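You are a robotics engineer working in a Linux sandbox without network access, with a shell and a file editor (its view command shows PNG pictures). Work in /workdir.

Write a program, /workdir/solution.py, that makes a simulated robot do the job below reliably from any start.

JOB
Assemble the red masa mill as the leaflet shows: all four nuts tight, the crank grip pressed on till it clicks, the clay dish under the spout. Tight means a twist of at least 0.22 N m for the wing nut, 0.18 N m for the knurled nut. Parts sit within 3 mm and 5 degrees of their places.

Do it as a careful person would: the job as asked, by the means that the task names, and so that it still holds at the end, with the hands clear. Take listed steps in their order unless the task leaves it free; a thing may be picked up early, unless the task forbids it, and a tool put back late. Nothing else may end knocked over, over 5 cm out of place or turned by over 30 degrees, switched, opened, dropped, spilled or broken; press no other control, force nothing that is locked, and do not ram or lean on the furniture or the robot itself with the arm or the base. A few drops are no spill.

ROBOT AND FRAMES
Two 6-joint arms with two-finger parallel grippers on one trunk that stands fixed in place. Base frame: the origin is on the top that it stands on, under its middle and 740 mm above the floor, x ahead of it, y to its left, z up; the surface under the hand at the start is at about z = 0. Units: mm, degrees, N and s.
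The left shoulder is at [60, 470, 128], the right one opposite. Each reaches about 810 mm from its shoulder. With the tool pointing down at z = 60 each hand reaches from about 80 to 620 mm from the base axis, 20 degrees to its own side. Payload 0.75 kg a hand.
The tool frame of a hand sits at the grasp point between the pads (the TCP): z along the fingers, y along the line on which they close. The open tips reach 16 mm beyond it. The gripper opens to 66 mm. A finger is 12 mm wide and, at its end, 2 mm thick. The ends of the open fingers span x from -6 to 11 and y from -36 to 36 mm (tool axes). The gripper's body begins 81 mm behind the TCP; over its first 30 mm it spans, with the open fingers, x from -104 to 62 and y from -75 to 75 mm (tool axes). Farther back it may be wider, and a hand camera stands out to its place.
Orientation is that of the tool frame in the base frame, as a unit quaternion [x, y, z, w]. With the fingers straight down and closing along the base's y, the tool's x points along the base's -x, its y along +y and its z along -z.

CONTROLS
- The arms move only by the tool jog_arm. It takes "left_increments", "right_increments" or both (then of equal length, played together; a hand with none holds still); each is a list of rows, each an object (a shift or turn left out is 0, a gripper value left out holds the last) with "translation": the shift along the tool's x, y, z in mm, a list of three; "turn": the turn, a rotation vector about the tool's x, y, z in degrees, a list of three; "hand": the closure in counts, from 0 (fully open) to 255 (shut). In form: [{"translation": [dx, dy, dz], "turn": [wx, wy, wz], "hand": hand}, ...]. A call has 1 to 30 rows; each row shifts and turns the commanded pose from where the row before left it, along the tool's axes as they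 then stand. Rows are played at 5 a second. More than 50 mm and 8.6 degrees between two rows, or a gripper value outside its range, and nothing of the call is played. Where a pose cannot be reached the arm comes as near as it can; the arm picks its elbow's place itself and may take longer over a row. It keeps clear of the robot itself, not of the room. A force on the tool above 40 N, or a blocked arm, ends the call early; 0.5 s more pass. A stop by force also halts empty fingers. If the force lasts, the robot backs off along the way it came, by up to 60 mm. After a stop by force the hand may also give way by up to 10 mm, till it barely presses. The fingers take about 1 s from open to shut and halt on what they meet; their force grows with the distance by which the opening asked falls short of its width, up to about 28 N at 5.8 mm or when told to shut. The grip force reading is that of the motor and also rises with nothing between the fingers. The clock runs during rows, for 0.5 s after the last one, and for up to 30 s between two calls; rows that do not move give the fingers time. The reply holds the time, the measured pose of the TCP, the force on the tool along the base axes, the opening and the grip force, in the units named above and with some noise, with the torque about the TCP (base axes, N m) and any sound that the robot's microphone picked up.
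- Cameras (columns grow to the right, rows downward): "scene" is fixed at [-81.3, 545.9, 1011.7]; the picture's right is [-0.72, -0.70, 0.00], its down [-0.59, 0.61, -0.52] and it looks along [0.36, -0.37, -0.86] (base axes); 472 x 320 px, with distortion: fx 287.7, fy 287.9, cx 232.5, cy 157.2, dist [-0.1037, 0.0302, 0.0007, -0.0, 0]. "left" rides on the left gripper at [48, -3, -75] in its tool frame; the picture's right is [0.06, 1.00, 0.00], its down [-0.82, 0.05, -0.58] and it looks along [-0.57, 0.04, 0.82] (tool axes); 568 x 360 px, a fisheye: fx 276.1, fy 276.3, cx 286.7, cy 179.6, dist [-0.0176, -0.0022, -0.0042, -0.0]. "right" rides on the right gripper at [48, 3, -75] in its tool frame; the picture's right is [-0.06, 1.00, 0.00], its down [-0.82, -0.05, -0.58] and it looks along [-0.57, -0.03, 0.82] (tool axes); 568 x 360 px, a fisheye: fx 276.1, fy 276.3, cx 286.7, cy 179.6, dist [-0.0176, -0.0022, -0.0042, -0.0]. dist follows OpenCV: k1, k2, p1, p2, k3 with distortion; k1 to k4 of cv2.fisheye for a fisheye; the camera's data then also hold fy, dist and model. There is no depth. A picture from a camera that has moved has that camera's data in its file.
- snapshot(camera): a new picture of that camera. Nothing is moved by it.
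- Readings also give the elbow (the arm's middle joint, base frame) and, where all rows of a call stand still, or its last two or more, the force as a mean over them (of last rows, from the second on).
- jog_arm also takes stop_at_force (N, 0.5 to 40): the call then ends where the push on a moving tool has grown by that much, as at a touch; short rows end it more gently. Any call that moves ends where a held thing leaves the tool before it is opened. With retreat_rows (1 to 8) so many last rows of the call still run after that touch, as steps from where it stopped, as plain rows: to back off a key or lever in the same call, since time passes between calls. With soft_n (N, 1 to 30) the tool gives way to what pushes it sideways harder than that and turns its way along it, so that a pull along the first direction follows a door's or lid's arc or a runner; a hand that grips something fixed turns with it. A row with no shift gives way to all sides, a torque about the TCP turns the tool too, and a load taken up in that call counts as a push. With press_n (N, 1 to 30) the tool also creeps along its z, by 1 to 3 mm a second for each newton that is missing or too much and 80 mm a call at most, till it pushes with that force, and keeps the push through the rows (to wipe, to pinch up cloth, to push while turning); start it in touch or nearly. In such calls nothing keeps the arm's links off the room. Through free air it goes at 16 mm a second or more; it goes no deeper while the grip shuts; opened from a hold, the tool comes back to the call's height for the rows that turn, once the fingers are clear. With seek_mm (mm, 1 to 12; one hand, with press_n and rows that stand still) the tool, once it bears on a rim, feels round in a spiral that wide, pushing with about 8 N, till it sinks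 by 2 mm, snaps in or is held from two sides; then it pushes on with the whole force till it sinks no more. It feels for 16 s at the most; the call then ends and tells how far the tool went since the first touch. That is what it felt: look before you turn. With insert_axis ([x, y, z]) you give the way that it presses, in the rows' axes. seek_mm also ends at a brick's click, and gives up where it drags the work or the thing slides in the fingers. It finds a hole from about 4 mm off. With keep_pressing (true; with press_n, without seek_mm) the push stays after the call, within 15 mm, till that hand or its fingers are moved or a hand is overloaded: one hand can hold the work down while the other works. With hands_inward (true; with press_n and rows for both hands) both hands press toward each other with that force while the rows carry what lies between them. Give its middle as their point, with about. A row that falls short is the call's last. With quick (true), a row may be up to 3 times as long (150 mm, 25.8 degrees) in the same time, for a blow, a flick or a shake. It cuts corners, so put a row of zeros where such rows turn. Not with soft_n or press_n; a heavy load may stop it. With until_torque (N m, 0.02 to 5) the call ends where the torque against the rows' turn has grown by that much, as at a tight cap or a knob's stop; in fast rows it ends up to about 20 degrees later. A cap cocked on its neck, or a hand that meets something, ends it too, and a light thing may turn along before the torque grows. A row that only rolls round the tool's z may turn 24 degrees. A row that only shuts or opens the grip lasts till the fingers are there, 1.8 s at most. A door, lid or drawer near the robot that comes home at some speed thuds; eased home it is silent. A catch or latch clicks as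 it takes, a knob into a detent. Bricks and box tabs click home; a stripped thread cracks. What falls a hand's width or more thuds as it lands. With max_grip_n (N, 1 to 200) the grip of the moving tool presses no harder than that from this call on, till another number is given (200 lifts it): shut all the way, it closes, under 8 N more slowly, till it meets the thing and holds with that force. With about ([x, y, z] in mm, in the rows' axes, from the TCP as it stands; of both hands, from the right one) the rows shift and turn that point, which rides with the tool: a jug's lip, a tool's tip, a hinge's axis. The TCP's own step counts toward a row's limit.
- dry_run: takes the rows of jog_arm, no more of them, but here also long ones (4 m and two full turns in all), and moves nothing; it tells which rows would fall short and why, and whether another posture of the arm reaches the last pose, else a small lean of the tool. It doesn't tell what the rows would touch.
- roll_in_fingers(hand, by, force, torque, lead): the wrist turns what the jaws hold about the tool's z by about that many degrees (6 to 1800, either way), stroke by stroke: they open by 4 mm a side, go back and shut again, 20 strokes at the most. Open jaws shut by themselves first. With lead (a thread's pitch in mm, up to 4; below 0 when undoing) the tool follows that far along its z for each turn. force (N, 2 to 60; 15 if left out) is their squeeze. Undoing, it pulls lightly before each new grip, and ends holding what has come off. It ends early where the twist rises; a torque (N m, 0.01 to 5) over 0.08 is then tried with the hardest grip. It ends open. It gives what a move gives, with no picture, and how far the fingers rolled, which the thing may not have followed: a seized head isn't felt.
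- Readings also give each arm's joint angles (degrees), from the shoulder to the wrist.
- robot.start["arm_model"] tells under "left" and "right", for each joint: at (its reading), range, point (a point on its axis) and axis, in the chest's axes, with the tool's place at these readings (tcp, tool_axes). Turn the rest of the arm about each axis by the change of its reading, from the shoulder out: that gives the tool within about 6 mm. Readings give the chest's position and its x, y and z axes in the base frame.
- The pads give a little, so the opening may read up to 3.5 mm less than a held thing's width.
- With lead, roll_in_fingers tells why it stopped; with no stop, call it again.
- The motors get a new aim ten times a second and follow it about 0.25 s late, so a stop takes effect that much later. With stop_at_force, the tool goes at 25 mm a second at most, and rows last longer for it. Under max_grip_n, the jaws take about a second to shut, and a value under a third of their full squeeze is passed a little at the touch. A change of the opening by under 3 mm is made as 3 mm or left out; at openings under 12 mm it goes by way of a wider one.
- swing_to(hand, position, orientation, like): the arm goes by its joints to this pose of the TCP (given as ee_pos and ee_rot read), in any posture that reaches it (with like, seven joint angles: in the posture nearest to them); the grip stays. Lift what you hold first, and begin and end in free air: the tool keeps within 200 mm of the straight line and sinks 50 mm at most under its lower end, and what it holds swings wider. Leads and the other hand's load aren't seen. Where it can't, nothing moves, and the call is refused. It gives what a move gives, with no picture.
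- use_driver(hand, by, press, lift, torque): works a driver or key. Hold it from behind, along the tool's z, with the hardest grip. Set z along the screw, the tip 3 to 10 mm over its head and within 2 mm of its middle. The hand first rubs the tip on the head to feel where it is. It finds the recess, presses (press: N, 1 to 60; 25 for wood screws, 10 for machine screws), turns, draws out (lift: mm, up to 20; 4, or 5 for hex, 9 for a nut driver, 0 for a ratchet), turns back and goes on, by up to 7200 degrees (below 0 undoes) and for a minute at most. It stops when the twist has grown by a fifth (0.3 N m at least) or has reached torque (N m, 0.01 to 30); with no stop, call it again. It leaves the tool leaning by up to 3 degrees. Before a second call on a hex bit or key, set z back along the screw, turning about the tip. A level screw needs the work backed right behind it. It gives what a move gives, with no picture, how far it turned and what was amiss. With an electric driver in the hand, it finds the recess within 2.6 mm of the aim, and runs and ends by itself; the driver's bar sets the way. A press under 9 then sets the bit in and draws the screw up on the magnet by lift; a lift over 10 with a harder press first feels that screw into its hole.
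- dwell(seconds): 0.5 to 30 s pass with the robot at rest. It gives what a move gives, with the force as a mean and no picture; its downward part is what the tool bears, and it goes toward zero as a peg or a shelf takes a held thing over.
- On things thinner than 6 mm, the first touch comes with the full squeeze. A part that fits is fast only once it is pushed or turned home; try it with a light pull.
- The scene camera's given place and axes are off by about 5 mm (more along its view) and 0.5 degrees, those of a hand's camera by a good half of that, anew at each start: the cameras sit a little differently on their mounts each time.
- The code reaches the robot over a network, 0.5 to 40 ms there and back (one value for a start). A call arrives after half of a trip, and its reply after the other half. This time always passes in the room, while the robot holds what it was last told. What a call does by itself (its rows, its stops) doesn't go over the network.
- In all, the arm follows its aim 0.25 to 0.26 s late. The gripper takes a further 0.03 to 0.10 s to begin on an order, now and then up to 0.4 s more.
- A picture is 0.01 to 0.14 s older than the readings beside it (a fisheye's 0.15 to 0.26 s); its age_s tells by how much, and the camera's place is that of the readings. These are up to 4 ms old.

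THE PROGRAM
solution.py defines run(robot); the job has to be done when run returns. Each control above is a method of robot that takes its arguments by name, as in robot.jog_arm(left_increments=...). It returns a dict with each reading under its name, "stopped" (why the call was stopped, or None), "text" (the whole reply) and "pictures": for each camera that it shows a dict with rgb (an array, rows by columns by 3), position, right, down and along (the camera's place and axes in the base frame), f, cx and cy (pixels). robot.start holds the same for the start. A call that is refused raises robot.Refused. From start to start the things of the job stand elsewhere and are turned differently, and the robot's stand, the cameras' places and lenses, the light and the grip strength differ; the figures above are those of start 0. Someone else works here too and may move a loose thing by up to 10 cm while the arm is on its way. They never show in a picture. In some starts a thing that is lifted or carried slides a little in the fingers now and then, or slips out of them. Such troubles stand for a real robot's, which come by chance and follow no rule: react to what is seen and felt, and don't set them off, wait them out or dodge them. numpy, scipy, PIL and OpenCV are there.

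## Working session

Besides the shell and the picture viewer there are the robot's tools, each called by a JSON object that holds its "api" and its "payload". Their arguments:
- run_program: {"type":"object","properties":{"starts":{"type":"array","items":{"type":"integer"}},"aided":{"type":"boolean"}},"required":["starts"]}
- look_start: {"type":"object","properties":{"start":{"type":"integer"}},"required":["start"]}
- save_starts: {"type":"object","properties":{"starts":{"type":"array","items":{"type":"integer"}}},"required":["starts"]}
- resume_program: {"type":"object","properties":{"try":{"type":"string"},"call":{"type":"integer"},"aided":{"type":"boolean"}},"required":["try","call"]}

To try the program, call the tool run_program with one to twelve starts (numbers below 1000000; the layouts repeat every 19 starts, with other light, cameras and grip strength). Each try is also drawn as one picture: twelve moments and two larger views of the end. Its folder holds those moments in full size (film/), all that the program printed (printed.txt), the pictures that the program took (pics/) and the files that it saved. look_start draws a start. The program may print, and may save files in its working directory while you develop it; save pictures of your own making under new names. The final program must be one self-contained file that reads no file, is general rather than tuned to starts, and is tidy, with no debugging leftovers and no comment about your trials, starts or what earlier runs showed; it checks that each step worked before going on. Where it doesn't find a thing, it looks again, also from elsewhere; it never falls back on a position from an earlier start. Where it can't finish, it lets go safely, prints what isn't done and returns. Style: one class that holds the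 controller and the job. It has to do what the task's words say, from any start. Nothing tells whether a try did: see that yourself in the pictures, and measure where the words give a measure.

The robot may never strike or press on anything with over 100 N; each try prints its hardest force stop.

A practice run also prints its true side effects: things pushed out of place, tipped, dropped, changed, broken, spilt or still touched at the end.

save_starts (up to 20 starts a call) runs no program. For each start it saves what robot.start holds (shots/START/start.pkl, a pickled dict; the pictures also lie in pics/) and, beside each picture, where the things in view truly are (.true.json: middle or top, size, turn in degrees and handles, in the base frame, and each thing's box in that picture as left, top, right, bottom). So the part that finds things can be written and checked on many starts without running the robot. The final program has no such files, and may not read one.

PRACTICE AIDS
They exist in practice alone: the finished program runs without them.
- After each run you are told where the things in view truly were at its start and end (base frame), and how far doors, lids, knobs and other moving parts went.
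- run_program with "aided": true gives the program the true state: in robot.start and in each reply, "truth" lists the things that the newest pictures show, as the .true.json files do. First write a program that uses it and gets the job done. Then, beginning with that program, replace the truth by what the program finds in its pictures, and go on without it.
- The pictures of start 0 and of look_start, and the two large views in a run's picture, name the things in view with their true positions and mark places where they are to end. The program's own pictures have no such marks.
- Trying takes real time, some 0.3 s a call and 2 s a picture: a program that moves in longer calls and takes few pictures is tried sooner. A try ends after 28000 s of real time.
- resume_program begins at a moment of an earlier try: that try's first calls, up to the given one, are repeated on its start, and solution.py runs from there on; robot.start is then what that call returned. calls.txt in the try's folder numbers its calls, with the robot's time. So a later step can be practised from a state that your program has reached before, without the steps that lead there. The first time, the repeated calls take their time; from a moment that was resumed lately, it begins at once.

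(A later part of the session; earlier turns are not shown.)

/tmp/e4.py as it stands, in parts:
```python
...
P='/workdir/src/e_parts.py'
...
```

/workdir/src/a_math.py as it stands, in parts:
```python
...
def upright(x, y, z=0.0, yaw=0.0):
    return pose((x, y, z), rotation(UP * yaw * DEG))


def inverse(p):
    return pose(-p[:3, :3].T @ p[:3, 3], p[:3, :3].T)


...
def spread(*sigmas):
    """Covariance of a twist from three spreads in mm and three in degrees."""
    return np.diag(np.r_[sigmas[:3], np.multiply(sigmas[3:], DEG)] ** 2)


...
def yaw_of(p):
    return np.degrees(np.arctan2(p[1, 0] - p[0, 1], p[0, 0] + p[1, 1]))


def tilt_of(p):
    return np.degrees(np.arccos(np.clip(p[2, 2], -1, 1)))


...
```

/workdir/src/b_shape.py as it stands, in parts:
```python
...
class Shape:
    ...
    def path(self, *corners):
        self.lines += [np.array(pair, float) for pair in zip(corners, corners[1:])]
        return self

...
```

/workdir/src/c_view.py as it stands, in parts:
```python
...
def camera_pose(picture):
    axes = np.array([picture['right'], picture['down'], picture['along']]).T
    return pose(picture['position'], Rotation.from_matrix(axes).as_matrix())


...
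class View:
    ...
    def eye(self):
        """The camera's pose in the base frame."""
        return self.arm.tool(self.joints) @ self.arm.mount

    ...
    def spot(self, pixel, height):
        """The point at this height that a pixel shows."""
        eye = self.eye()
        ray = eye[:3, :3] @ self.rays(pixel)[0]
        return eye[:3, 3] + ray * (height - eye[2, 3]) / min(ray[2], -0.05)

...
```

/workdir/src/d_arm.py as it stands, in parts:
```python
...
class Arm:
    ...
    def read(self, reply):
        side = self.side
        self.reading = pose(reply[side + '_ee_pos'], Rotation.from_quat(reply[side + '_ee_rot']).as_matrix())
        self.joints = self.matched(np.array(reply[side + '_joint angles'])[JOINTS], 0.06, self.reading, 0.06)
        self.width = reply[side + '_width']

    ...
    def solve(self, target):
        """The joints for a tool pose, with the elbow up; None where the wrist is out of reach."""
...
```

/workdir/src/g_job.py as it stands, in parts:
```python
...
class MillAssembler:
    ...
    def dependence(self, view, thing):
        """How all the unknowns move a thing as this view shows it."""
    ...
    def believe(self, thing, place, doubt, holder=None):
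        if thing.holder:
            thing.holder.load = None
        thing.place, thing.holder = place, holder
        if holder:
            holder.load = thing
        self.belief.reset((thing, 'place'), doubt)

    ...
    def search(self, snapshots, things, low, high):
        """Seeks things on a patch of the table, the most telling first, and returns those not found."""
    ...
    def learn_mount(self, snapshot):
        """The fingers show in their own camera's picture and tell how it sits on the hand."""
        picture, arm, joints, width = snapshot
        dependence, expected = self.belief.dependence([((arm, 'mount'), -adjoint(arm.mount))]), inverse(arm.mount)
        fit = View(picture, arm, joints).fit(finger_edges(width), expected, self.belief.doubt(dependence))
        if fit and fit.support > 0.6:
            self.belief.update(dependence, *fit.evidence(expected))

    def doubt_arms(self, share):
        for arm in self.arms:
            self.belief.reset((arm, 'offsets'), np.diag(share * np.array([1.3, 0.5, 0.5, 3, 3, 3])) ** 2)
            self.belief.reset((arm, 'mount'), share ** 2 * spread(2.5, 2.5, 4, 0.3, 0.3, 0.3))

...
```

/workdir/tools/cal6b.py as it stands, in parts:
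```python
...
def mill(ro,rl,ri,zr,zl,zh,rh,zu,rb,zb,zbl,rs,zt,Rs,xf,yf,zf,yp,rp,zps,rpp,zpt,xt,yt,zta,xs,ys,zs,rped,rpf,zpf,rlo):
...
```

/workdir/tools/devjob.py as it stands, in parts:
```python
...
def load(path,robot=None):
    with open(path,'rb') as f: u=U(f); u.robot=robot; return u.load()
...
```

```bash
cd /workdir; ls runs/065_start100 runs/065_start100/film; ls runs/065_start100/pics | head -60; head -50 runs/065_start100/calls.txt; cat tools/mont.py
```

```text
runs/065_start100:
calls.txt
film
film.png
pics
printed.txt
solution.py

runs/065_start100/film:
00_0s.png
01_44s.png
02_91s.png
03_190s.png
04_347s.png
05_534s.png
06_799s.png
07_996s.png
08_1234s.png
09_1610s.png
10_1990s.png
11_2393s.png
000_left.json
000_left.png
000_right.json
000_right.png
000_scene.json
000_scene.png
006_right.json
006_right.png
009_right.json
009_right.png
011_right.json
011_right.png
014_right.json
014_right.png
016_right.json
016_right.png
020_left.json
020_left.png
023_left.json
023_left.png
025_left.json
025_left.png
028_left.json
028_left.png
030_left.json
030_left.png
033_left.json
033_left.png
044_right.json
044_right.png
047_right.json
047_right.png
049_right.json
049_right.png
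052_right.json
052_right.png
054_right.json
054_right.png
058_left.json
058_left.png
061_left.json
061_left.png
063_left.json
063_left.png
066_left.json
066_left.png
068_left.json
068_left.png
071_left.json
071_left.png
082_right.json
082_right.png
085_right.json
085_right.png
087_right.json
087_right.png
089_right.json
089_right.png
092_right.json
092_right.png
1 1.5 s swing_to
2 2.2 s swing_to
3 5.5 s jog_arm
4 8.9 s jog_arm
5 9.0 s snapshot
6 11.4 s jog_arm
7 11.4 s snapshot
8 14.0 s jog_arm
9 14.1 s snapshot
10 16.6 s jog_arm
11 16.7 s snapshot
12 19.3 s jog_arm
13 19.3 s snapshot
14 21.9 s jog_arm
15 24.7 s jog_arm
16 24.7 s snapshot
17 27.5 s jog_arm
18 27.6 s snapshot
19 30.8 s jog_arm
20 30.8 s snapshot
21 33.6 s jog_arm
22 33.6 s snapshot
23 36.5 s jog_arm
24 36.5 s snapshot
25 38.9 s jog_arm
26 38.9 s snapshot
27 44.0 s swing_to
28 44.8 s jog_arm
29 45.6 s swing_to
30 46.3 s jog_arm
31 47.1 s swing_to
32 47.8 s swing_to
33 50.4 s jog_arm
34 54.3 s jog_arm
35 54.3 s snapshot
36 56.7 s jog_arm
37 56.8 s snapshot
38 59.4 s jog_arm
39 59.4 s snapshot
40 62.0 s jog_arm
41 62.0 s snapshot
42 64.6 s jog_arm
43 64.7 s snapshot
44 67.3 s jog_arm
45 70.0 s jog_arm
46 70.1 s snapshot
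47 72.9 s jog_arm
48 72.9 s snapshot
49 76.1 s jog_arm
50 76.2 s snapshot
import sys, cv2, numpy as np
# usage: mont.py dst cols scale files...
dst=sys.argv[1]; cols=int(sys.argv[2]); s=float(sys.argv[3]); fs=sys.argv[4:]
import os; print("missing",[f for f in fs if not os.path.exists(f)]); fs=[f for f in fs if os.path.exists(f)]; ims=[]
for f in fs:
    im=cv2.imread(f); im=cv2.resize(im,None,fx=s,fy=s,interpolation=cv2.INTER_CUBIC if s>1 else cv2.INTER_AREA)
    cv2.putText(im,'/'.join(f.split('/')[-3:]).replace('pics/','').replace('.png',''),(4,14),0,0.5,(0,255,255),1)
    ims.append(im)
h=max(i.shape[0] for i in ims); w=max(i.shape[1] for i in ims)
rows=(len(ims)+cols-1)//cols
out=np.zeros((rows*h,cols*w,3),np.uint8)
for k,i in enumerate(ims): out[(k//cols)*h:(k//cols)*h+i.shape[0],(k%cols)*w:(k%cols)*w+i.shape[1]]=i
cv2.imwrite(dst,out)
```

View /workdir/runs/065_start100/film.png

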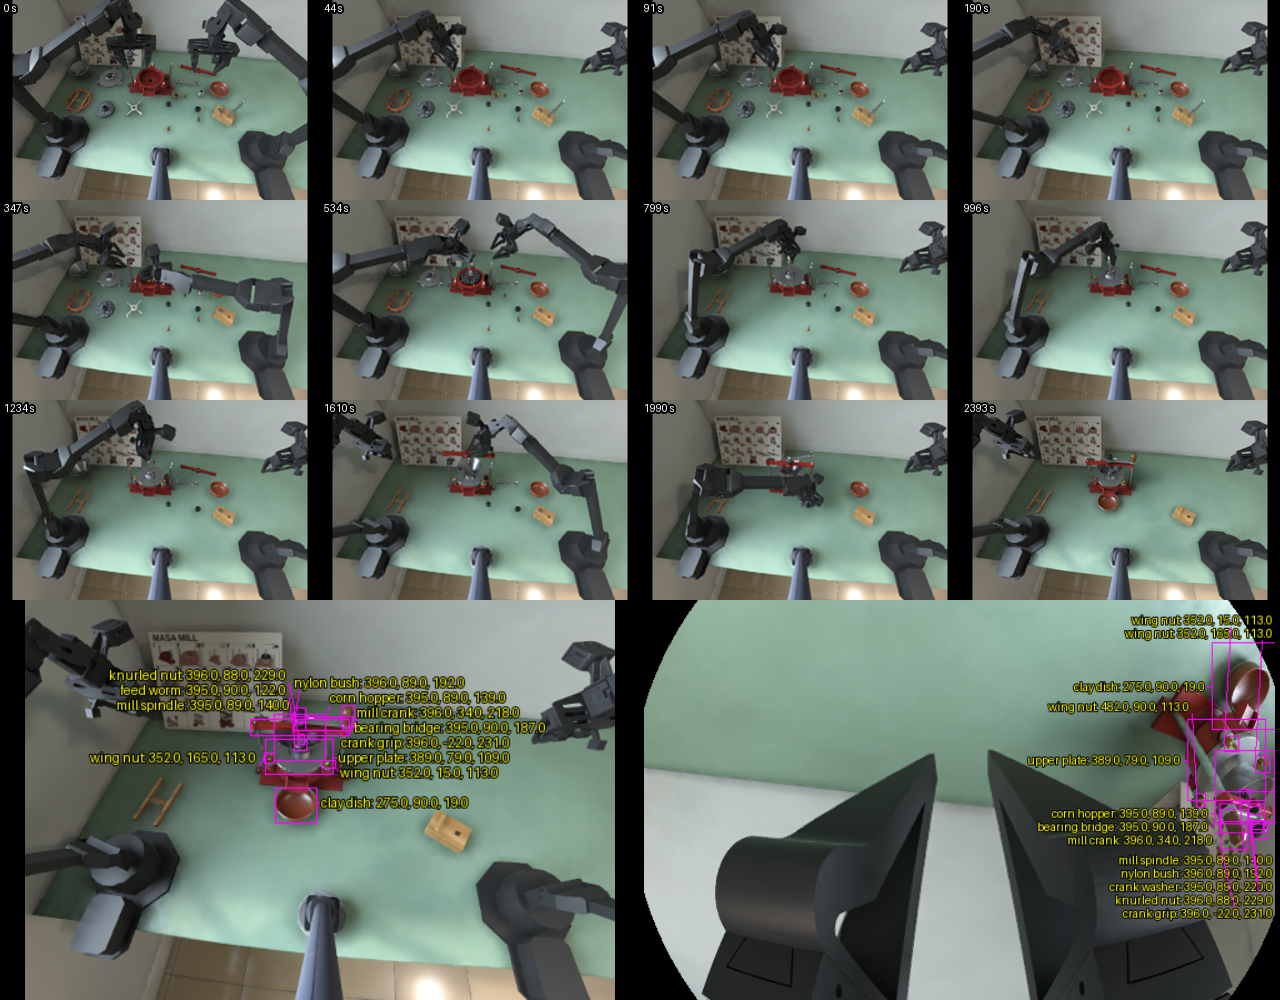

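{"api": "save_starts", "payload": {"starts": [100]}}

```text
shots/100: start.pkl, pics/000_scene.true.json, pics/000_right.true.json, pics/000_left.true.json
```

```bash
cd /workdir; P=runs/065_start100/pics; python tools/mont.py v/s100.png 3 0.8 $P/006_right.png $P/009_right.png $P/011_right.png $P/014_right.png $P/016_right.png $P/020_left.png $P/023_left.png $P/025_left.png $P/028_left.png $P/030_left.png $P/033_left.png; cat $P/033_left.json; ls $P | grep png | sed -n 1,70p | tr '\n' ' '; cat src/c_view.py
```

```text
missing []
{"position": [291.5, 208.3, 312.7], "right": [0.7096, 0.7045, -0.0055], "down": [0.5389, -0.5378, 0.6482], "along": [0.4538, -0.4629, -0.7614], "f": 276.1, "cx": 286.7, "cy": 179.6, "fy": 276.3, "dist": [-0.0176, -0.0022, -0.0042, -0.0], "model": "fisheye", "age_s": 0.173}000_left.png 000_right.png 000_scene.png 006_right.png 009_right.png 011_right.png 014_right.png 016_right.png 020_left.png 023_left.png 025_left.png 028_left.png 030_left.png 033_left.png 044_right.png 047_right.png 049_right.png 052_right.png 054_right.png 058_left.png 061_left.png 063_left.png 066_left.png 068_left.png 071_left.png 082_right.png 085_right.png 087_right.png 089_right.png 092_right.png 095_left.png 098_left.png 100_left.png 1011_left.png 1012_right.png 1016_right.png 1023_right.png 1025_right.png 102_left.png 1032_left.png 1042_left.png 1053_right.png 1055_right.png 1057_right.png 1059_right.png 105_left.png 1061_right.png 1065_left.png 1067_left.png 1069_left.png 1071_left.png 1073_left.png 1075_left.png 1078_left.png 107_left.png 1084_left.png 1087_left.png 1088_right.png 1092_left.png 1093_right.png 1098_left.png 1099_right.png 1106_left.png 1107_right.png 1112_right.png 1118_right.png 1122_right.png 1123_left.png 1127_right.png 1128_left.png 

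# ----------------------------------------------------------------------------------------------
# Pictures: fitting a shape's edges to those in a hand camera's picture.
# ----------------------------------------------------------------------------------------------

class Fit:
    """A pose in the camera's frame, what the edges tell about a twist of it, and how well they match."""

    def __init__(self, place, information, pull, support, points):
        self.place, self.information, self.pull, self.support, self.points = place, information, pull, support, points

    def evidence(self, expected):
        """Information and pull on a twist of the expected pose, allowing for edges that are slightly off."""
        middle, size = self.points.mean(0), np.sqrt(self.points.var(0).sum())
        sight = (inverse(self.place)[:3, 3] - middle) * 0.2 / size
        floor = spread(0.15, 0.15, 0.15, *[0.15 / size / DEG] * 3)
        floor[:3, :3] += np.outer(sight, sight)
        about = adjoint(pose(middle))
        soften = np.linalg.inv(np.eye(6) + self.information @ about @ floor @ about.T)
        return soften @ self.information, soften @ (self.information @ to_twist(inverse(expected) @ self.place) + self.pull)


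def camera_pose(picture):
    axes = np.array([picture['right'], picture['down'], picture['along']]).T
    return pose(picture['position'], Rotation.from_matrix(axes).as_matrix())


def doubled_edges(dx, dy):
    """From the slopes of three colours: how clear the edge is at each pixel, as a vector at twice its angle."""
    xx, yy, xy = (cv2.transform(a * b, np.ones((1, 3))) for a, b in ((dx, dx), (dy, dy), (dx, dy)))
    return np.dstack([xx - yy, 2 * xy]) / (xx + yy + 0.05 ** 2)[..., None]


class View:
    """One fisheye picture with its edges, and the arm and joints that it was taken with."""

    def __init__(self, picture, arm, joints):
        self.arm, self.joints = arm, joints
        self.focus = np.array([picture['f'], picture['fy']])
        self.centre = np.array([picture['cx'], picture['cy']])
        self.lens = np.array(picture['dist'], float)
        self.rgb = np.asarray(picture['rgb'])
        self.open = np.zeros(self.rgb.shape[:2], np.uint8)
        cv2.circle(self.open, tuple(int(c) for c in self.centre), 288, 1, -1)
        self.open[:2] = self.open[-2:] = self.open[:, :2] = self.open[:, -2:] = 0

    def image(self):
        return cv2.GaussianBlur(self.rgb.astype(np.float32), (0, 0), 0.7)

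    @functools.lru_cache(maxsize=4)
    def slopes(self):
        """The change of each colour along rows and columns, as a share of the brightness there."""
        image = self.image()
        level = cv2.GaussianBlur(image.mean(2), (0, 0), 2)[..., None] + 20
        return [cv2.Scharr(image, -1, *way) / 32 / level for way in ((1, 0), (0, 1))]

    def eye(self):
        """The camera's pose in the base frame."""
        return self.arm.tool(self.joints) @ self.arm.mount

    def project(self, points):
        off = np.hypot(points[..., 0], points[..., 1]) + 1e-9
        t = np.arctan2(off, points[..., 2])
        bent = t * (1 + t * t * np.polyval(self.lens[::-1], np.minimum(t * t, 1.7)))
        return self.centre + self.focus * points[..., :2] * (bent / off)[..., None]

    def rays(self, pixels):
        flat = (np.atleast_2d(pixels) - self.centre) / self.focus
        t = bent = np.linalg.norm(flat, axis=1) + 1e-9
        for _ in range(5):
            t = bent / (1 + t * t * np.polyval(self.lens[::-1], t * t))
        return np.c_[flat * (np.sin(t) / bent)[:, None], np.cos(t)]

    def spot(self, pixel, height):
        """The point at this height that a pixel shows."""
        eye = self.eye()
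        ray = eye[:3, :3] @ self.rays(pixel)[0]
        return eye[:3, 3] + ray * (height - eye[2, 3]) / min(ray[2], -0.05)

    @staticmethod
    def at(image, pixels, mode=cv2.INTER_LINEAR):
        grid = np.asarray(pixels, np.float32)
        if grid.ndim == 3:
            return cv2.remap(image, grid, None, mode)
        if not len(grid):
            return np.zeros((0,) + image.shape[2:], image.dtype)
        return cv2.remap(image, grid[:, None], None, mode)[:, 0]

    def shows(self, points):
        return (self.at(self.open, self.project(points), cv2.INTER_NEAREST) > 0) & (points[..., 2] > 0)

    def cover(self, points):
        """Leaves out what lies behind a polygon of points in the camera's frame."""
        polygon = np.round(self.project(points)).astype(np.int32)
        cv2.fillPoly(self.open, [polygon], 0)
        cv2.polylines(self.open, [polygon], True, 0, 4)

    def blot(self, points):
        """Leaves out what lies behind a dense cloud of points in the camera's frame."""
        columns, rows = np.round(self.project(points[self.shows(points)])).astype(int).T
        dots = np.zeros_like(self.open)
        dots[rows, columns] = 1
        self.open &= 1 - cv2.erode(cv2.dilate(dots, np.ones((9, 9))), np.ones((7, 7)))

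    @functools.lru_cache(maxsize=4)
    def directions(self, blur):
        """Edge strength with its doubled angle as two channels, so that clutter averages out."""
        return cv2.GaussianBlur(doubled_edges(*self.slopes()) * self.open[..., None], (0, 0), blur)

    def visible(self, shape, place, others=()):
        """The points and tangents of a shape's edges that this picture would show."""
        eye = inverse(place)[:3, 3]
        points, tangents = shape.outline(eye, np.clip(np.linalg.norm(eye) / 110, 0.7, 4.0))
        seen = self.shows(carry(place, points))
        seen[seen] = ~shape.hides(points[seen], eye)
        for other, its_place in others:
            into = inverse(its_place)
            seen[seen] = ~other.hides(carry(into @ place, points[seen]), into[:3, 3])
        return points[seen], tangents[seen]

    def normals(self, points, tangents):
        pixels = self.project(points)
        along = unit(self.project(points + 0.1 * tangents) - pixels)
        return pixels, np.stack([-along[..., 1], along[..., 0]], -1)

    def match(self, points, tangents, reach):
        """For each edge point: pixels to the picture's edge, a weight, and how a twist moves it."""
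        pixels, normal = self.normals(points, tangents)
        steps = np.arange(-reach, reach + 0.01, 0.5)
        grid = pixels[:, None] + steps[None, :, None] * normal[:, None]
        x, y = (self.at(slope, grid, cv2.INTER_CUBIC) for slope in self.slopes())
        across = np.linalg.norm(x * normal[:, None, :1] + y * normal[:, None, 1:], axis=2)
        along = np.linalg.norm(x * normal[:, None, 1:] - y * normal[:, None, :1], axis=2)
        strength = np.maximum(across - along, 0) * self.at(self.open, grid, cv2.INTER_NEAREST)
        strength = (strength ** 2 / (strength ** 2 + 0.04 ** 2))[:, 1:-1]
        strength *= (across[:, 1:-1] >= across[:, :-2]) & (across[:, 1:-1] > across[:, 2:])
        best, each = (strength * np.exp(-2 * (steps[1:-1] / reach) ** 2)).argmax(1), np.arange(len(points))
        before, top, after = (across[each, best + i] for i in range(3))
        weight = strength[each, best]
        gap = (steps[best + 1] + 0.25 * (before - after) / np.minimum(before - 2 * top + after, -1e-9)) * (weight > 0)
        moves = ((self.project(points[:, None] + 0.05 * np.eye(3)) - pixels[:, None]) * normal[:, None]).sum(2) / 0.05
        return gap, weight, np.c_[moves, np.cross(points, moves)]

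    def refine(self, points, tangents, place, expected, doubt, reaches):
        """Draws the edges onto the picture's, held back by the expected place and the doubt about it.

        The shape may be a little wider or taller than its model, so its size in the picture counts for less."""
        hold = np.linalg.inv(doubt)
        for reach in reaches:
            gap, weight, moves = self.match(carry(place, points), tangents @ place[:3, :3].T, reach)
            moves = moves @ adjoint(place)
            trust = weight / (1 + (4 * gap / reach) ** 2) ** 2
            information, pull = moves.T @ (moves * trust[:, None]), moves.T @ (trust * gap)
            step = np.linalg.solve(information + hold, pull - hold @ to_twist(inverse(expected) @ place))
            place = place @ from_twist(step)
        gap = gap - moves @ step
        outward = np.clip((points - points.mean(0)) / (points.std(0) + 0.5), -1.5, 1.5) * moves[:, :3]
        moves = np.c_[moves, outward[:, :2].sum(1), outward[:, 2]]
        trust = trust / (1 + len(points) / 200)
        information, pull = moves.T @ (moves * trust[:, None]), moves.T @ (trust * gap)
        swelling = information[:6, 6:] @ np.linalg.inv(information[6:, 6:] + np.diag((0.15 + points.std(0)[1:] / 200) ** -2))
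        return Fit(place, information[:6, :6] - swelling @ information[6:, :6], pull[:6] - swelling @ pull[6:],
                   np.mean(weight * np.exp(-0.5 * (gap / 0.7) ** 2)), points)

    def guesses(self, points, tangents, expected, doubt, keep):
        """The likeliest of many places drawn within the doubt, and how many pixels they may be off."""
        thin = slice(None, None, max(1, len(points) // 150))
        points, tangents, root = points[thin], tangents[thin], np.linalg.cholesky(doubt)
        pixels, normal = self.normals(carry(expected, points), tangents @ expected[:3, :3].T)
        moves = np.array([self.project(carry(expected @ from_twist(0.01 * twist), points)) - pixels for twist in root.T]) / 0.01
        scatter = np.sqrt((moves ** 2).sum((0, 2)).mean())
        if scatter < 1.5:
            return [], 4
        draws = np.random.default_rng(0).normal(0, 1.3, (int(np.clip(40 * scatter ** 2, 300, 8000)), 6))
        blur = 1.0 if scatter < 8 else 2.0
        field = self.at(self.directions(blur), pixels + np.tensordot(draws, moves, 1))
        doubled = np.c_[normal[:, 0] ** 2 - normal[:, 1] ** 2, 2 * normal[:, 0] * normal[:, 1]]
        score = (field * doubled).sum(2).mean(1) - 0.002 * (draws ** 2).sum(1)
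        return [expected @ from_twist(root @ draws[i]) for i in np.argsort(-score)[:keep]], 4 + 2 * blur

    def fit(self, shape, expected, doubt, others=(), keep=4):
        """Finds a shape near its expected place in the camera's frame; None if too little of it shows."""
        points, tangents = self.visible(shape, expected, others)
        if len(points) < 12:
            return None
        doubt = doubt + spread(0.2, 0.2, 0.2, 0.1, 0.1, 0.1)
        starts, reach = self.guesses(points, tangents, expected, doubt, keep)
        best = max((self.refine(points, tangents, start, expected, doubt, (reach, reach, 4, 4, 3))
                    for start in [expected] + starts), key=lambda fit: fit.support)
        points, tangents = self.visible(shape, best.place, others)
        return self.refine(points, tangents, best.place, expected, doubt, (3, 3, 2.5)) if len(points) >= 12 else None


class Belief:
    """A Kalman filter over attributes of the arms and things: poses, or the six offsets of an arm."""

    def __init__(self, unknowns):
        self.slots = {unknown: slice(6 * i, 6 * i + 6) for i, unknown in enumerate(unknowns)}
        self.covariance = np.zeros((6 * len(unknowns),) * 2)

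    def reset(self, unknown, doubt):
        slot = self.slots[unknown]
        self.covariance[slot] = self.covariance[:, slot] = 0
        self.covariance[slot, slot] = doubt

    def loosen(self, unknown, doubt):
        self.covariance[self.slots[unknown], self.slots[unknown]] += doubt

    def dependence(self, terms):
        matrix = np.zeros((6, len(self.covariance)))
        for unknown, block in terms:
            matrix[:, self.slots[unknown]] += block
        return matrix

    def doubt(self, dependence):
        return dependence @ self.covariance @ dependence.T

    def surprise(self, dependence, information, pull):
        """By how many standard deviations this evidence would move what it is about."""
        doubt = self.doubt(dependence)
        weights = np.linalg.solve(np.eye(6) + information @ doubt, pull)
        return np.sqrt(max(weights @ doubt @ weights, 0))

    def update(self, dependence, information, pull):
        gain = self.covariance @ dependence.T @ np.linalg.inv(np.eye(6) + information @ self.doubt(dependence))
        steps, covariance = gain @ pull, self.covariance - gain @ information @ dependence @ self.covariance
        self.covariance = (covariance + covariance.T) / 2
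        for (owner, name), slot in self.slots.items():
            if steps[slot].any():
                value = getattr(owner, name)
                setattr(owner, name, value + steps[slot] if value.ndim == 1 else value @ from_twist(steps[slot]))
```

View /workdir/v/s100.png

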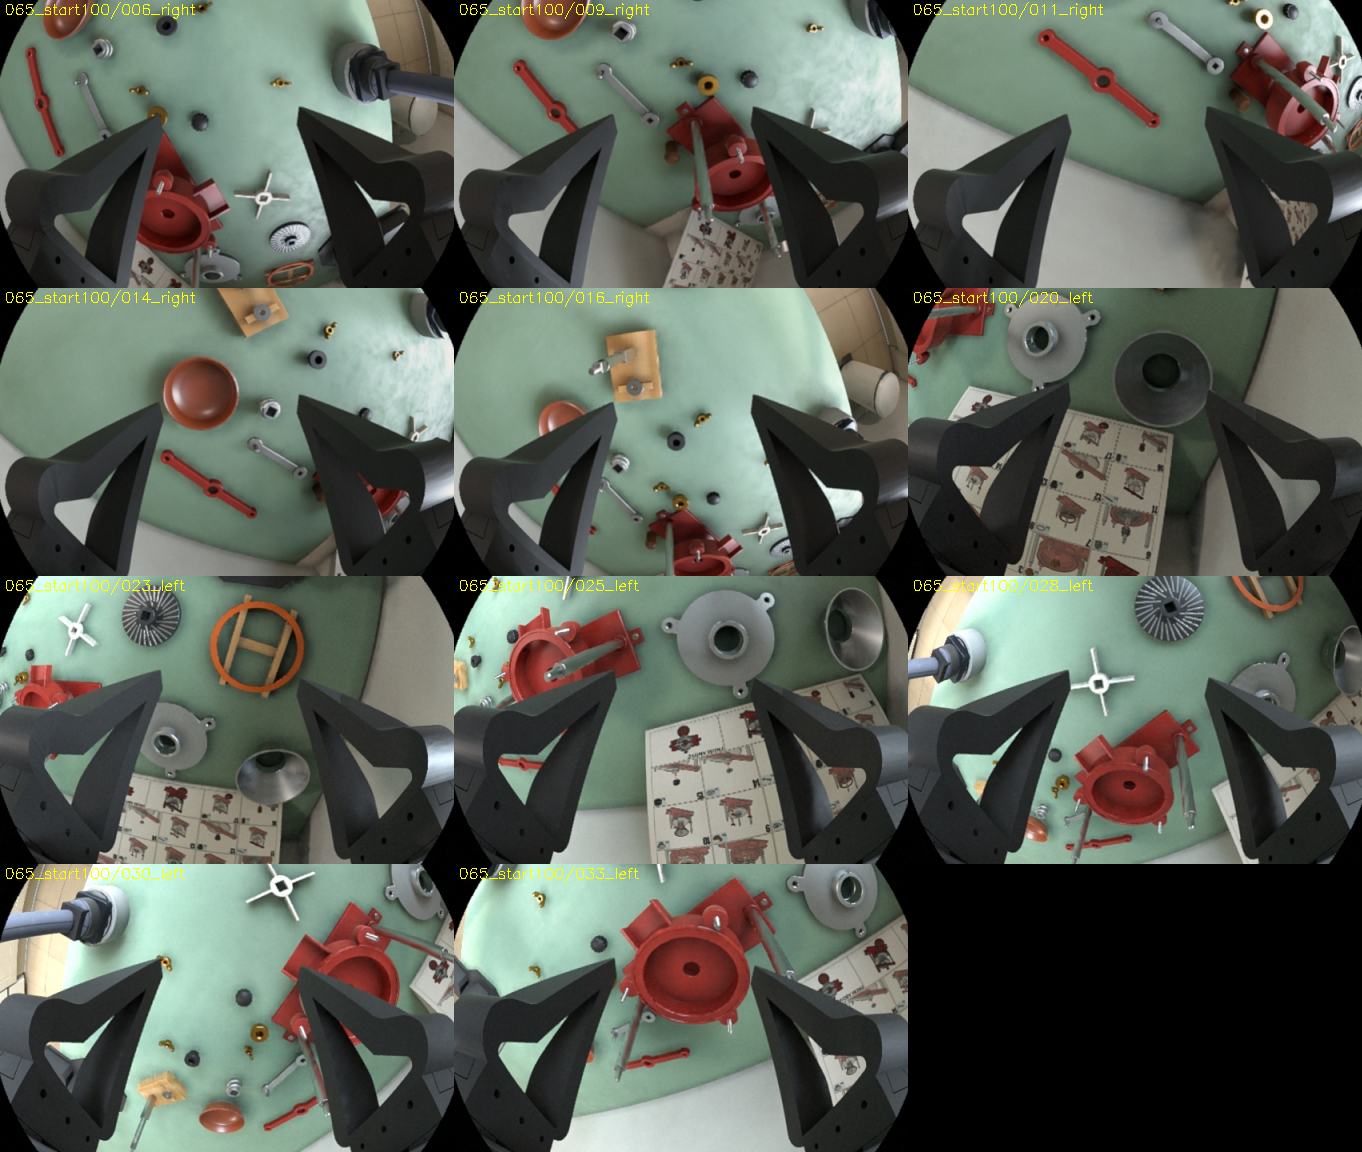

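```bash
cd /workdir; cat > /tmp/fm.py <<'EOF'
import os; os.environ['OPENBLAS_NUM_THREADS']='1'
import sys,glob,json,pickle,types,time,re
exec(''.join(open(f).read() for f in sorted(glob.glob('/workdir/src/*.py')))); cv2.setNumThreads(0)
np.set_printoptions(precision=2,suppress=True,linewidth=200)
def setup(run,k=0):
    n=int(re.search(r'start(\d+)',run).group(1))
    p=f'/workdir/shots/{n}/start.pkl'
    if not os.path.exists(p): return None
    s=MillAssembler(types.SimpleNamespace(start=pickle.load(open(p,'rb'))))
    fs=sorted([f for f in glob.glob(run+'/pics/*.png') if '/000_' not in f],key=lambda f:int(os.path.basename(f).split('_')[0]))[11*k:11*k+11]
    snaps=[]
    for f in fs:
        pic=json.load(open(f[:-4]+'.json')); pic['rgb']=cv2.imread(f)[:,:,::-1].copy(); pic['n']=os.path.basename(f)
        arm=s.left if 'left' in os.path.basename(f) else s.right
        j=arm.solve(camera_pose(pic)@inverse(arm.given_mount)); snaps.append((pic,arm,j,66.))
    s.doubt_arms(1)
    for arm in s.arms: s.learn_mount(next(x for x in snaps if x[1] is arm))
    return s,snaps
def trace(s,snapshots):
    patches=[]
    for snapshot in snapshots:
        red, green, blue = np.moveaxis(cv2.blur(np.asarray(snapshot[0]['rgb'], np.float32), (3, 3)) + 8, 2, 0)
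        mask = (red > 1.4 * green) & (red > 1.3 * blue) & (green < 1.3 * blue)
        _, _, stats, middles = cv2.connectedComponentsWithStats(mask.astype(np.uint8))
        patches += [(area, middle, snapshot) for area, middle in zip(stats[1:, 4], middles[1:])]
    for area, middle, snapshot in sorted(patches, key=lambda patch: -patch[0])[:4]:
        view=s.view(snapshot); spot=view.spot(middle,65); out=[]
        for yaw in (0,12,-12):
            s.believe(s.mill, upright(*spot[:2], 0, yaw), spread(15, 15, 0.01, 0.01, 0.01, 4))
            doubt = s.belief.doubt(s.dependence(view, s.mill))
            fit = view.fit(s.mill.shape, inverse(view.eye()) @ s.mill.place, doubt, keep=10)
            if fit: P=view.eye()@fit.place; out.append('%.2f %s %.0f'%(fit.support,P[:3,3].round(),yaw_of(P)))
        print('  ',snapshot[0]['n'],area,spot.round(),out)
if __name__=='__main__':
    for k in range(4):
        s,snaps=setup('/workdir/runs/065_start100',k); print(k); t=time.time(); trace(s,snaps); print(time.time()-t)
EOF
python /tmp/fm.py; ls shots | tr '\n' ' '
```

```text
0
   033_left.png 22517 [391. 128.  65.] ['0.41 [406. 110.  -6.] -4', '0.25 [403. 110.  -5.] 7', '0.29 [403. 111.  -4.] -6']
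   028_left.png 13419 [375. 139.  65.] ['0.40 [398. 108. -10.] -4', '0.31 [399. 108. -11.] 5', '0.41 [399. 108. -10.] -4']
   025_left.png 10642 [370. 166.  65.] ['0.43 [384. 114.  -3.] -3', '0.26 [393. 115.  -4.] 1', '0.36 [380. 114.   2.] -5']
   009_right.png 9495 [391.  27.  65.] ['0.40 [408.  81.   6.] -1', '0.28 [401.  78.   8.] 2', '0.39 [409.  78.   7.] -2']
6.42466139793396
1
   071_left.png 22891 [390. 128.  65.] ['0.41 [405. 110.  -6.] -4', '0.27 [402. 109.  -5.] -1', '0.32 [402. 109.  -9.] -6']
   066_left.png 13335 [376. 138.  65.] ['0.42 [399. 108. -10.] -4', '0.23 [396. 105.  -7.] 3', '0.41 [400. 108. -10.] -4']
   063_left.png 10882 [371. 166.  65.] ['0.41 [385. 113.  -3.] -3', '0.26 [393. 114.  -5.] 1', '0.36 [381. 114.  -0.] -5']
   068_left.png 9304 [388. 147.  65.] ['0.29 [412.  93.   8.] -5', '0.25 [412.  95. -15.] 3', '0.26 [425. 102. -11.] -7']
6.474895477294922
2
   107_left.png 22838 [391. 128.  65.] ['0.37 [405. 110.  -5.] -4', '0.29 [401. 109.  -4.] -1', '0.30 [402. 111.  -4.] -6']
   102_left.png 13484 [376. 138.  65.] ['0.42 [399. 108. -10.] -5', '0.33 [400. 107. -11.] 5', '0.42 [399. 108. -10.] -4']
   100_left.png 10824 [371. 166.  65.] ['0.41 [385. 114.  -3.] -3', '0.27 [399. 113. -11.] 3', '0.34 [381. 115.   0.] -5']
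   085_right.png 9254 [392.  25.  65.] ['0.37 [408.  81.   7.] -1', '0.33 [401.  78.   8.] 1', '0.28 [419.  80.  -1.] -7']
6.966105937957764
3
   141_left.png 22629 [390. 128.  65.] ['0.39 [405. 110.  -5.] -4', '0.27 [401. 109.  -5.] -1', '0.30 [402. 109.  -9.] -6']
   137_left.png 13386 [375. 138.  65.] ['0.39 [398. 108.  -9.] -4', '0.32 [399. 107. -10.] 5', '0.41 [399. 108. -10.] -4']
   135_left.png 11087 [372. 166.  65.] ['0.33 [396. 117.   4.] 2', '0.25 [393. 116.  -3.] 2', '0.30 [372. 118.  -7.] -10']
   139_left.png 11054 [382. 126.  65.] ['0.34 [416. 101.   9.] -4', '0.36 [416. 100.   9.] -2', '0.48 [416. 101.   9.] -3']
6.922037601470947
0 1 10 100 11 12 13 14 15 16 17 18 2 3 4 5 6 7 8 9 
```

{"api": "save_starts", "payload": {"starts": [95,96,97,98,99,101,102,103,104,105,106,107,108,109,110,111,112,113,124]}}

```text
shots/95: start.pkl, pics/000_scene.true.json, pics/000_right.true.json, pics/000_left.true.json
shots/96: start.pkl, pics/000_scene.true.json, pics/000_right.true.json, pics/000_left.true.json
shots/97: start.pkl, pics/000_scene.true.json, pics/000_right.true.json, pics/000_left.true.json
shots/98: start.pkl, pics/000_scene.true.json, pics/000_right.true.json, pics/000_left.true.json
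shots/99: start.pkl, pics/000_scene.true.json, pics/000_right.true.json, pics/000_left.true.json
shots/101: start.pkl, pics/000_scene.true.json, pics/000_right.true.json, pics/000_left.true.json
shots/102: start.pkl, pics/000_scene.true.json, pics/000_right.true.json, pics/000_left.true.json
shots/103: start.pkl, pics/000_scene.true.json, pics/000_right.true.json, pics/000_left.true.json
shots/104: start.pkl, pics/000_scene.true.json, pics/000_right.true.json, pics/000_left.true.json
shots/105: start.pkl, pics/000_scene.true.json, pics/000_right.true.json, pics/000_left.true.json
shots/106: start.pkl, pics/000_scene.true.json, pics/000_right.true.json, pics/000_left.true.json
shots/107: start.pkl, pics/000_scene.true.json, pics/000_right.true.json, pics/000_left.true.json
shots/108: start.pkl, pics/000_scene.true.json, pics/000_right.true.json, pics/000_left.true.json
shots/109: start.pkl, pics/000_scene.true.json, pics/000_right.true.json, pics/000_left.true.json
shots/110: start.pkl, pics/000_scene.true.json, pics/000_right.true.json, pics/000_left.true.json
shots/111: start.pkl, pics/000_scene.true.json, pics/000_right.true.json, pics/000_left.true.json
shots/112: start.pkl, pics/000_scene.true.json, pics/000_right.true.json, pics/000_left.true.json
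shots/113: start.pkl, pics/000_scene.true.json, pics/000_right.true.json, pics/000_left.true.json
shots/124: start.pkl, pics/000_scene.true.json, pics/000_right.true.json, pics/000_left.true.json
```

```bash
cd /workdir; cat > /tmp/fm2.py <<'EOF'
exec(open('/tmp/fm.py').read().split("if __name__")[0])
def patches_of(snapshots):
    patches=[]
    for snapshot in snapshots:
        red, green, blue = np.moveaxis(cv2.blur(np.asarray(snapshot[0]['rgb'], np.float32), (3, 3)) + 8, 2, 0)
        mask = (red > 1.4 * green) & (red > 1.3 * blue) & (green < 1.3 * blue)
        _, _, stats, middles = cv2.connectedComponentsWithStats(mask.astype(np.uint8))
        patches += [(area, middle, snapshot) for area, middle in zip(stats[1:, 4], middles[1:])]
    return sorted(patches, key=lambda patch: -patch[0])[:4]
def trace2(s,snapshots,count=2):
    for area, middle, snapshot in patches_of(snapshots)[:count]:
        view=s.view(snapshot); spot=view.spot(middle,65); fits=[]
        for yaw in (0,12,-12):
            s.believe(s.mill, upright(*spot[:2], 0, yaw), spread(15, 15, 0.01, 0.01, 0.01, 4))
            doubt = s.belief.doubt(s.dependence(view, s.mill))
            fit = view.fit(s.mill.shape, inverse(view.eye()) @ s.mill.place, doubt, keep=10)
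            if fit: fits.append(fit)
        best=max(fits,key=lambda f:f.support); out=[]
        for i in range(4):
            P=view.eye()@best.place; out.append('%.2f %s y%.0f t%.1f'%(best.support,P[:3,3].round(),yaw_of(P),tilt_of(P)))
            f=view.fit(s.mill.shape,best.place,spread(3,3,3,1.5,1.5,1.5),keep=10)
            best=f
        print('  ',snapshot[0]['n'],area,spot.round(),' | '.join(out),flush=True)
for run in sys.argv[1:]:
    s,snaps=setup(run); print(run); trace2(s,snaps,4 if '100' in run else 2)
EOF
(python /tmp/fm2.py runs/065_start100 runs/065_start{96,103,107,108,109,110,111,113,124} > /tmp/a.txt &  python /tmp/fm2.py runs/064_start* > /tmp/b.txt; wait); cat /tmp/a.txt /tmp/b.txt
```

```text
runs/065_start100
   033_left.png 22517 [391. 128.  65.] 0.41 [406. 110.  -6.] y-4 t3.0 | 0.65 [406. 112.  -7.] y-3 t5.2 | 0.65 [406. 112.  -7.] y-3 t5.2 | 0.65 [406. 112.  -7.] y-3 t5.2
   028_left.png 13419 [375. 139.  65.] 0.41 [399. 108. -10.] y-4 t2.9 | 0.60 [401. 109. -11.] y-3 t4.7 | 0.60 [401. 109. -12.] y-3 t4.7 | 0.60 [401. 109. -12.] y-3 t4.7
   025_left.png 10642 [370. 166.  65.] 0.43 [384. 114.  -3.] y-3 t1.3 | 0.49 [387. 117.  -9.] y-2 t1.7 | 0.66 [385. 118. -17.] y-3 t4.6 | 0.66 [385. 117. -17.] y-3 t4.7
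   009_right.png 9495 [391.  27.  65.] 0.40 [408.  81.   6.] y-1 t4.2 | 0.50 [410.  82.  -0.] y-2 t3.0 | 0.63 [411.  83.  -8.] y-1 t2.7 | 0.63 [411.  84.  -8.] y-1 t2.7
runs/065_start96
   033_left.png 19378 [391. 112.  65.] 0.55 [408.  84.   2.] y1 t2.7 | 0.56 [408.  84.   2.] y1 t2.9 | 0.56 [408.  84.   2.] y1 t2.9 | 0.56 [408.  84.   2.] y1 t2.9
   030_left.png 12473 [372. 100.  65.] 0.58 [406.  81.   4.] y1 t3.3 | 0.59 [406.  81.   4.] y1 t3.4 | 0.59 [406.  81.   4.] y1 t3.4 | 0.59 [406.  81.   4.] y1 t3.4
runs/065_start103
   033_left.png 24512 [373. 111.  65.] 0.66 [375.  94.  -4.] y2 t4.8 | 0.67 [375.  94.  -4.] y2 t4.9 | 0.67 [375.  94.  -4.] y2 t4.9 | 0.67 [375.  94.  -4.] y2 t4.9
   030_left.png 14458 [345. 116.  65.] 0.66 [376. 106. -10.] y1 t4.2 | 0.66 [376. 106. -10.] y1 t4.3 | 0.66 [376. 106. -10.] y1 t4.3 | 0.66 [376. 106. -10.] y1 t4.3
runs/065_start107
   032_left.png 22649 [390. 111.  65.] 0.61 [404.  93.  -0.] y-0 t2.2 | 0.61 [404.  93.  -0.] y-0 t2.2 | 0.61 [404.  93.  -0.] y-0 t2.2 | 0.61 [404.  93.  -0.] y-0 t2.2
   027_left.png 13138 [385. 122.  65.] 0.55 [407.  93.  -0.] y-0 t2.4 | 0.55 [407.  93.  -1.] y-0 t2.5 | 0.55 [407.  93.  -1.] y-0 t2.5 | 0.55 [407.  93.  -1.] y-0 t2.5
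runs/065_start108
   032_left.png 23149 [380. 101.  65.] 0.63 [386.  84.  -1.] y-3 t1.0 | 0.63 [386.  84.  -1.] y-3 t1.0 | 0.63 [386.  84.  -1.] y-3 t1.0 | 0.63 [386.  84.  -1.] y-3 t1.0
   027_left.png 14055 [365. 104.  65.] 0.59 [379.  77.  -1.] y-3 t1.7 | 0.59 [379.  76.  -1.] y-3 t1.7 | 0.59 [379.  76.  -1.] y-3 t1.7 | 0.59 [379.  76.  -1.] y-3 t1.7
runs/065_start109
   033_left.png 22958 [382. 115.  65.] 0.55 [395.  97.  -4.] y6 t1.5 | 0.55 [395.  97.  -4.] y5 t1.6 | 0.55 [395.  97.  -4.] y5 t1.6 | 0.55 [395.  97.  -4.] y5 t1.6
   030_left.png 13590 [360. 126.  65.] 0.56 [393. 112.  -2.] y5 t0.7 | 0.56 [393. 113.  -1.] y5 t0.8 | 0.56 [393. 113.  -1.] y5 t0.8 | 0.56 [393. 113.  -1.] y5 t0.8
runs/065_start110
   033_left.png 23536 [374. 121.  65.] 0.47 [384. 101.  -4.] y-3 t1.9 | 0.64 [384. 101.  -7.] y-3 t2.6 | 0.64 [384. 101.  -7.] y-3 t2.6 | 0.64 [384. 101.  -7.] y-3 t2.6
   028_left.png 13656 [355. 128.  65.] 0.49 [374.  95. -10.] y-2 t1.4 | 0.60 [376.  93. -12.] y-3 t2.8 | 0.60 [376.  93. -12.] y-3 t2.8 | 0.60 [376.  93. -12.] y-3 t2.8
runs/065_start111
   033_left.png 24254 [389.  87.  65.] 0.68 [396.  72.   6.] y-2 t2.8 | 0.68 [396.  72.   6.] y-2 t2.9 | 0.68 [396.  72.   6.] y-2 t2.9 | 0.68 [396.  72.   6.] y-2 t2.9
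   028_left.png 13807 [381.  89.  65.] 0.63 [392.  66.   9.] y-2 t3.0 | 0.63 [392.  66.  10.] y-2 t3.1 | 0.63 [392.  66.  10.] y-2 t3.1 | 0.63 [392.  66.  10.] y-2 t3.1
runs/065_start113
   033_left.png 23214 [382. 107.  65.] 0.66 [393.  87.  -3.] y0 t0.5 | 0.66 [393.  87.  -3.] y0 t0.5 | 0.66 [393.  87.  -3.] y0 t0.5 | 0.66 [393.  87.  -3.] y0 t0.5
   028_left.png 13749 [373. 118.  65.] 0.58 [394.  88.  -3.] y0 t0.3 | 0.59 [395.  87.  -4.] y0 t0.3 | 0.59 [395.  87.  -4.] y0 t0.3 | 0.59 [395.  87.  -4.] y0 t0.2
runs/065_start124
   033_left.png 24702 [378. 116.  65.] 0.51 [387. 100.  -6.] y2 t1.8 | 0.62 [385.  99.  -5.] y1 t2.8 | 0.62 [385.  99.  -5.] y1 t2.9 | 0.62 [385.  99.  -5.] y1 t2.9
   028_left.png 14074 [368. 128.  65.] 0.60 [386.  99.  -8.] y1 t2.4 | 0.60 [387.  99.  -9.] y1 t2.4 | 0.60 [387.  99.  -9.] y1 t2.4 | 0.60 [387.  99.  -9.] y1 t2.4
runs/064_start101
   033_left.png 21623 [381. 116.  65.] 0.64 [394.  95.  -4.] y-2 t1.1 | 0.64 [394.  95.  -4.] y-2 t1.2 | 0.65 [394.  95.  -4.] y-2 t1.2 | 0.65 [394.  95.  -4.] y-2 t1.2
   028_left.png 12674 [374. 120.  65.] 0.63 [390.  91.  -6.] y-2 t0.9 | 0.63 [390.  91.  -6.] y-2 t0.9 | 0.63 [390.  91.  -6.] y-2 t0.9 | 0.63 [390.  91.  -6.] y-2 t0.9
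runs/064_start102
   032_left.png 23186 [382. 124.  65.] 0.43 [397. 105.  -7.] y3 t0.7 | 0.61 [395. 106.  -6.] y2 t2.2 | 0.61 [395. 106.  -6.] y2 t2.2 | 0.61 [395. 106.  -6.] y2 t2.2
   029_left.png 13779 [372. 133.  65.] 0.64 [399. 115.   1.] y2 t2.0 | 0.65 [399. 115.   1.] y2 t2.2 | 0.65 [399. 115.   1.] y2 t2.2 | 0.65 [399. 115.   1.] y2 t2.2
runs/064_start104
   033_left.png 23776 [370. 114.  65.] 0.60 [376.  94.  -3.] y-0 t3.7 | 0.65 [376.  94.  -3.] y-1 t4.2 | 0.65 [376.  94.  -3.] y-1 t4.2 | 0.65 [376.  94.  -3.] y-1 t4.2
   028_left.png 13991 [354. 121.  65.] 0.61 [370.  89.  -7.] y-1 t4.4 | 0.63 [370.  89.  -7.] y-1 t4.5 | 0.63 [370.  89.  -7.] y-1 t4.5 | 0.63 [370.  89.  -7.] y-1 t4.5
runs/064_start105
   032_left.png 25383 [377. 114.  65.] 0.65 [384.  98.  -4.] y1 t2.8 | 0.68 [383.  98.  -4.] y1 t3.1 | 0.68 [383.  98.  -4.] y1 t3.1 | 0.68 [383.  98.  -4.] y1 t3.1
   027_left.png 14828 [367. 128.  65.] 0.63 [385.  99.  -7.] y1 t2.8 | 0.63 [385.  99.  -7.] y1 t2.9 | 0.63 [385.  99.  -7.] y1 t2.9 | 0.63 [385.  99.  -7.] y1 t2.9
runs/064_start106
   033_left.png 23672 [373. 110.  65.] 0.62 [383.  87.  -3.] y4 t4.4 | 0.62 [383.  87.  -3.] y4 t4.4 | 0.62 [383.  87.  -3.] y4 t4.4 | 0.62 [383.  87.  -3.] y4 t4.4
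   028_left.png 14331 [374. 123.  65.] 0.56 [392.  93.  -5.] y4 t3.3 | 0.57 [392.  93.  -5.] y4 t3.5 | 0.57 [392.  93.  -5.] y4 t3.5 | 0.57 [392.  93.  -5.] y4 t3.5
runs/064_start112
   033_left.png 22376 [377. 105.  65.] 0.64 [386.  85.  -1.] y-7 t0.9 | 0.64 [386.  85.  -2.] y-8 t0.8 | 0.64 [386.  85.  -2.] y-8 t0.8 | 0.64 [386.  85.  -2.] y-8 t0.9
   028_left.png 13450 [353. 101.  65.] 0.56 [368.  69.  -1.] y-7 t0.7 | 0.56 [368.  69.  -2.] y-8 t0.7 | 0.56 [368.  69.  -2.] y-8 t0.8 | 0.56 [368.  69.  -2.] y-8 t0.8
runs/064_start95
   033_left.png 22797 [388. 101.  65.] 0.61 [398.  81.   2.] y4 t2.1 | 0.61 [398.  81.   2.] y4 t2.1 | 0.61 [398.  81.   2.] y4 t2.1 | 0.61 [398.  81.   2.] y4 t2.1
   028_left.png 13078 [392. 116.  65.] 0.59 [408.  89.   3.] y3 t1.8 | 0.59 [408.  89.   3.] y3 t1.8 | 0.59 [408.  89.   3.] y3 t1.8 | 0.59 [408.  89.   3.] y3 t1.8
runs/064_start97
   033_left.png 22626 [389. 104.  65.] 0.64 [401.  85.  -0.] y-1 t1.9 | 0.64 [401.  85.  -0.] y-1 t1.9 | 0.64 [401.  85.  -0.] y-1 t1.9 | 0.64 [401.  85.  -0.] y-1 t1.9
   028_left.png 12818 [384. 112.  65.] 0.60 [401.  83.   1.] y-1 t1.8 | 0.60 [401.  83.   0.] y-1 t1.9 | 0.60 [401.  83.   0.] y-1 t1.9 | 0.60 [401.  83.   0.] y-1 t1.9
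runs/064_start98
   032_left.png 21384 [389. 102.  65.] 0.65 [404.  83.   3.] y-2 t2.7 | 0.65 [404.  83.   3.] y-2 t2.8 | 0.65 [404.  83.   3.] y-2 t2.8 | 0.65 [404.  83.   3.] y-2 t2.8
   027_left.png 12213 [382. 108.  65.] 0.62 [402.  79.   4.] y-2 t2.6 | 0.62 [402.  79.   4.] y-2 t2.6 | 0.62 [402.  79.   4.] y-2 t2.6 | 0.62 [402.  79.   4.] y-2 t2.6
runs/064_start99
   033_left.png 22770 [374.  99.  65.] 0.63 [380.  76.   3.] y0 t4.3 | 0.63 [380.  76.   3.] y0 t4.2 | 0.63 [380.  76.   3.] y0 t4.2 | 0.63 [380.  76.   3.] y0 t4.2
   030_left.png 13449 [339.  92.  65.] 0.63 [376.  81.  -9.] y0 t3.6 | 0.63 [376.  81.  -9.] y0 t3.7 | 0.63 [376.  81.  -9.] y0 t3.7 | 0.63 [376.  81.  -9.] y0 t3.7
```

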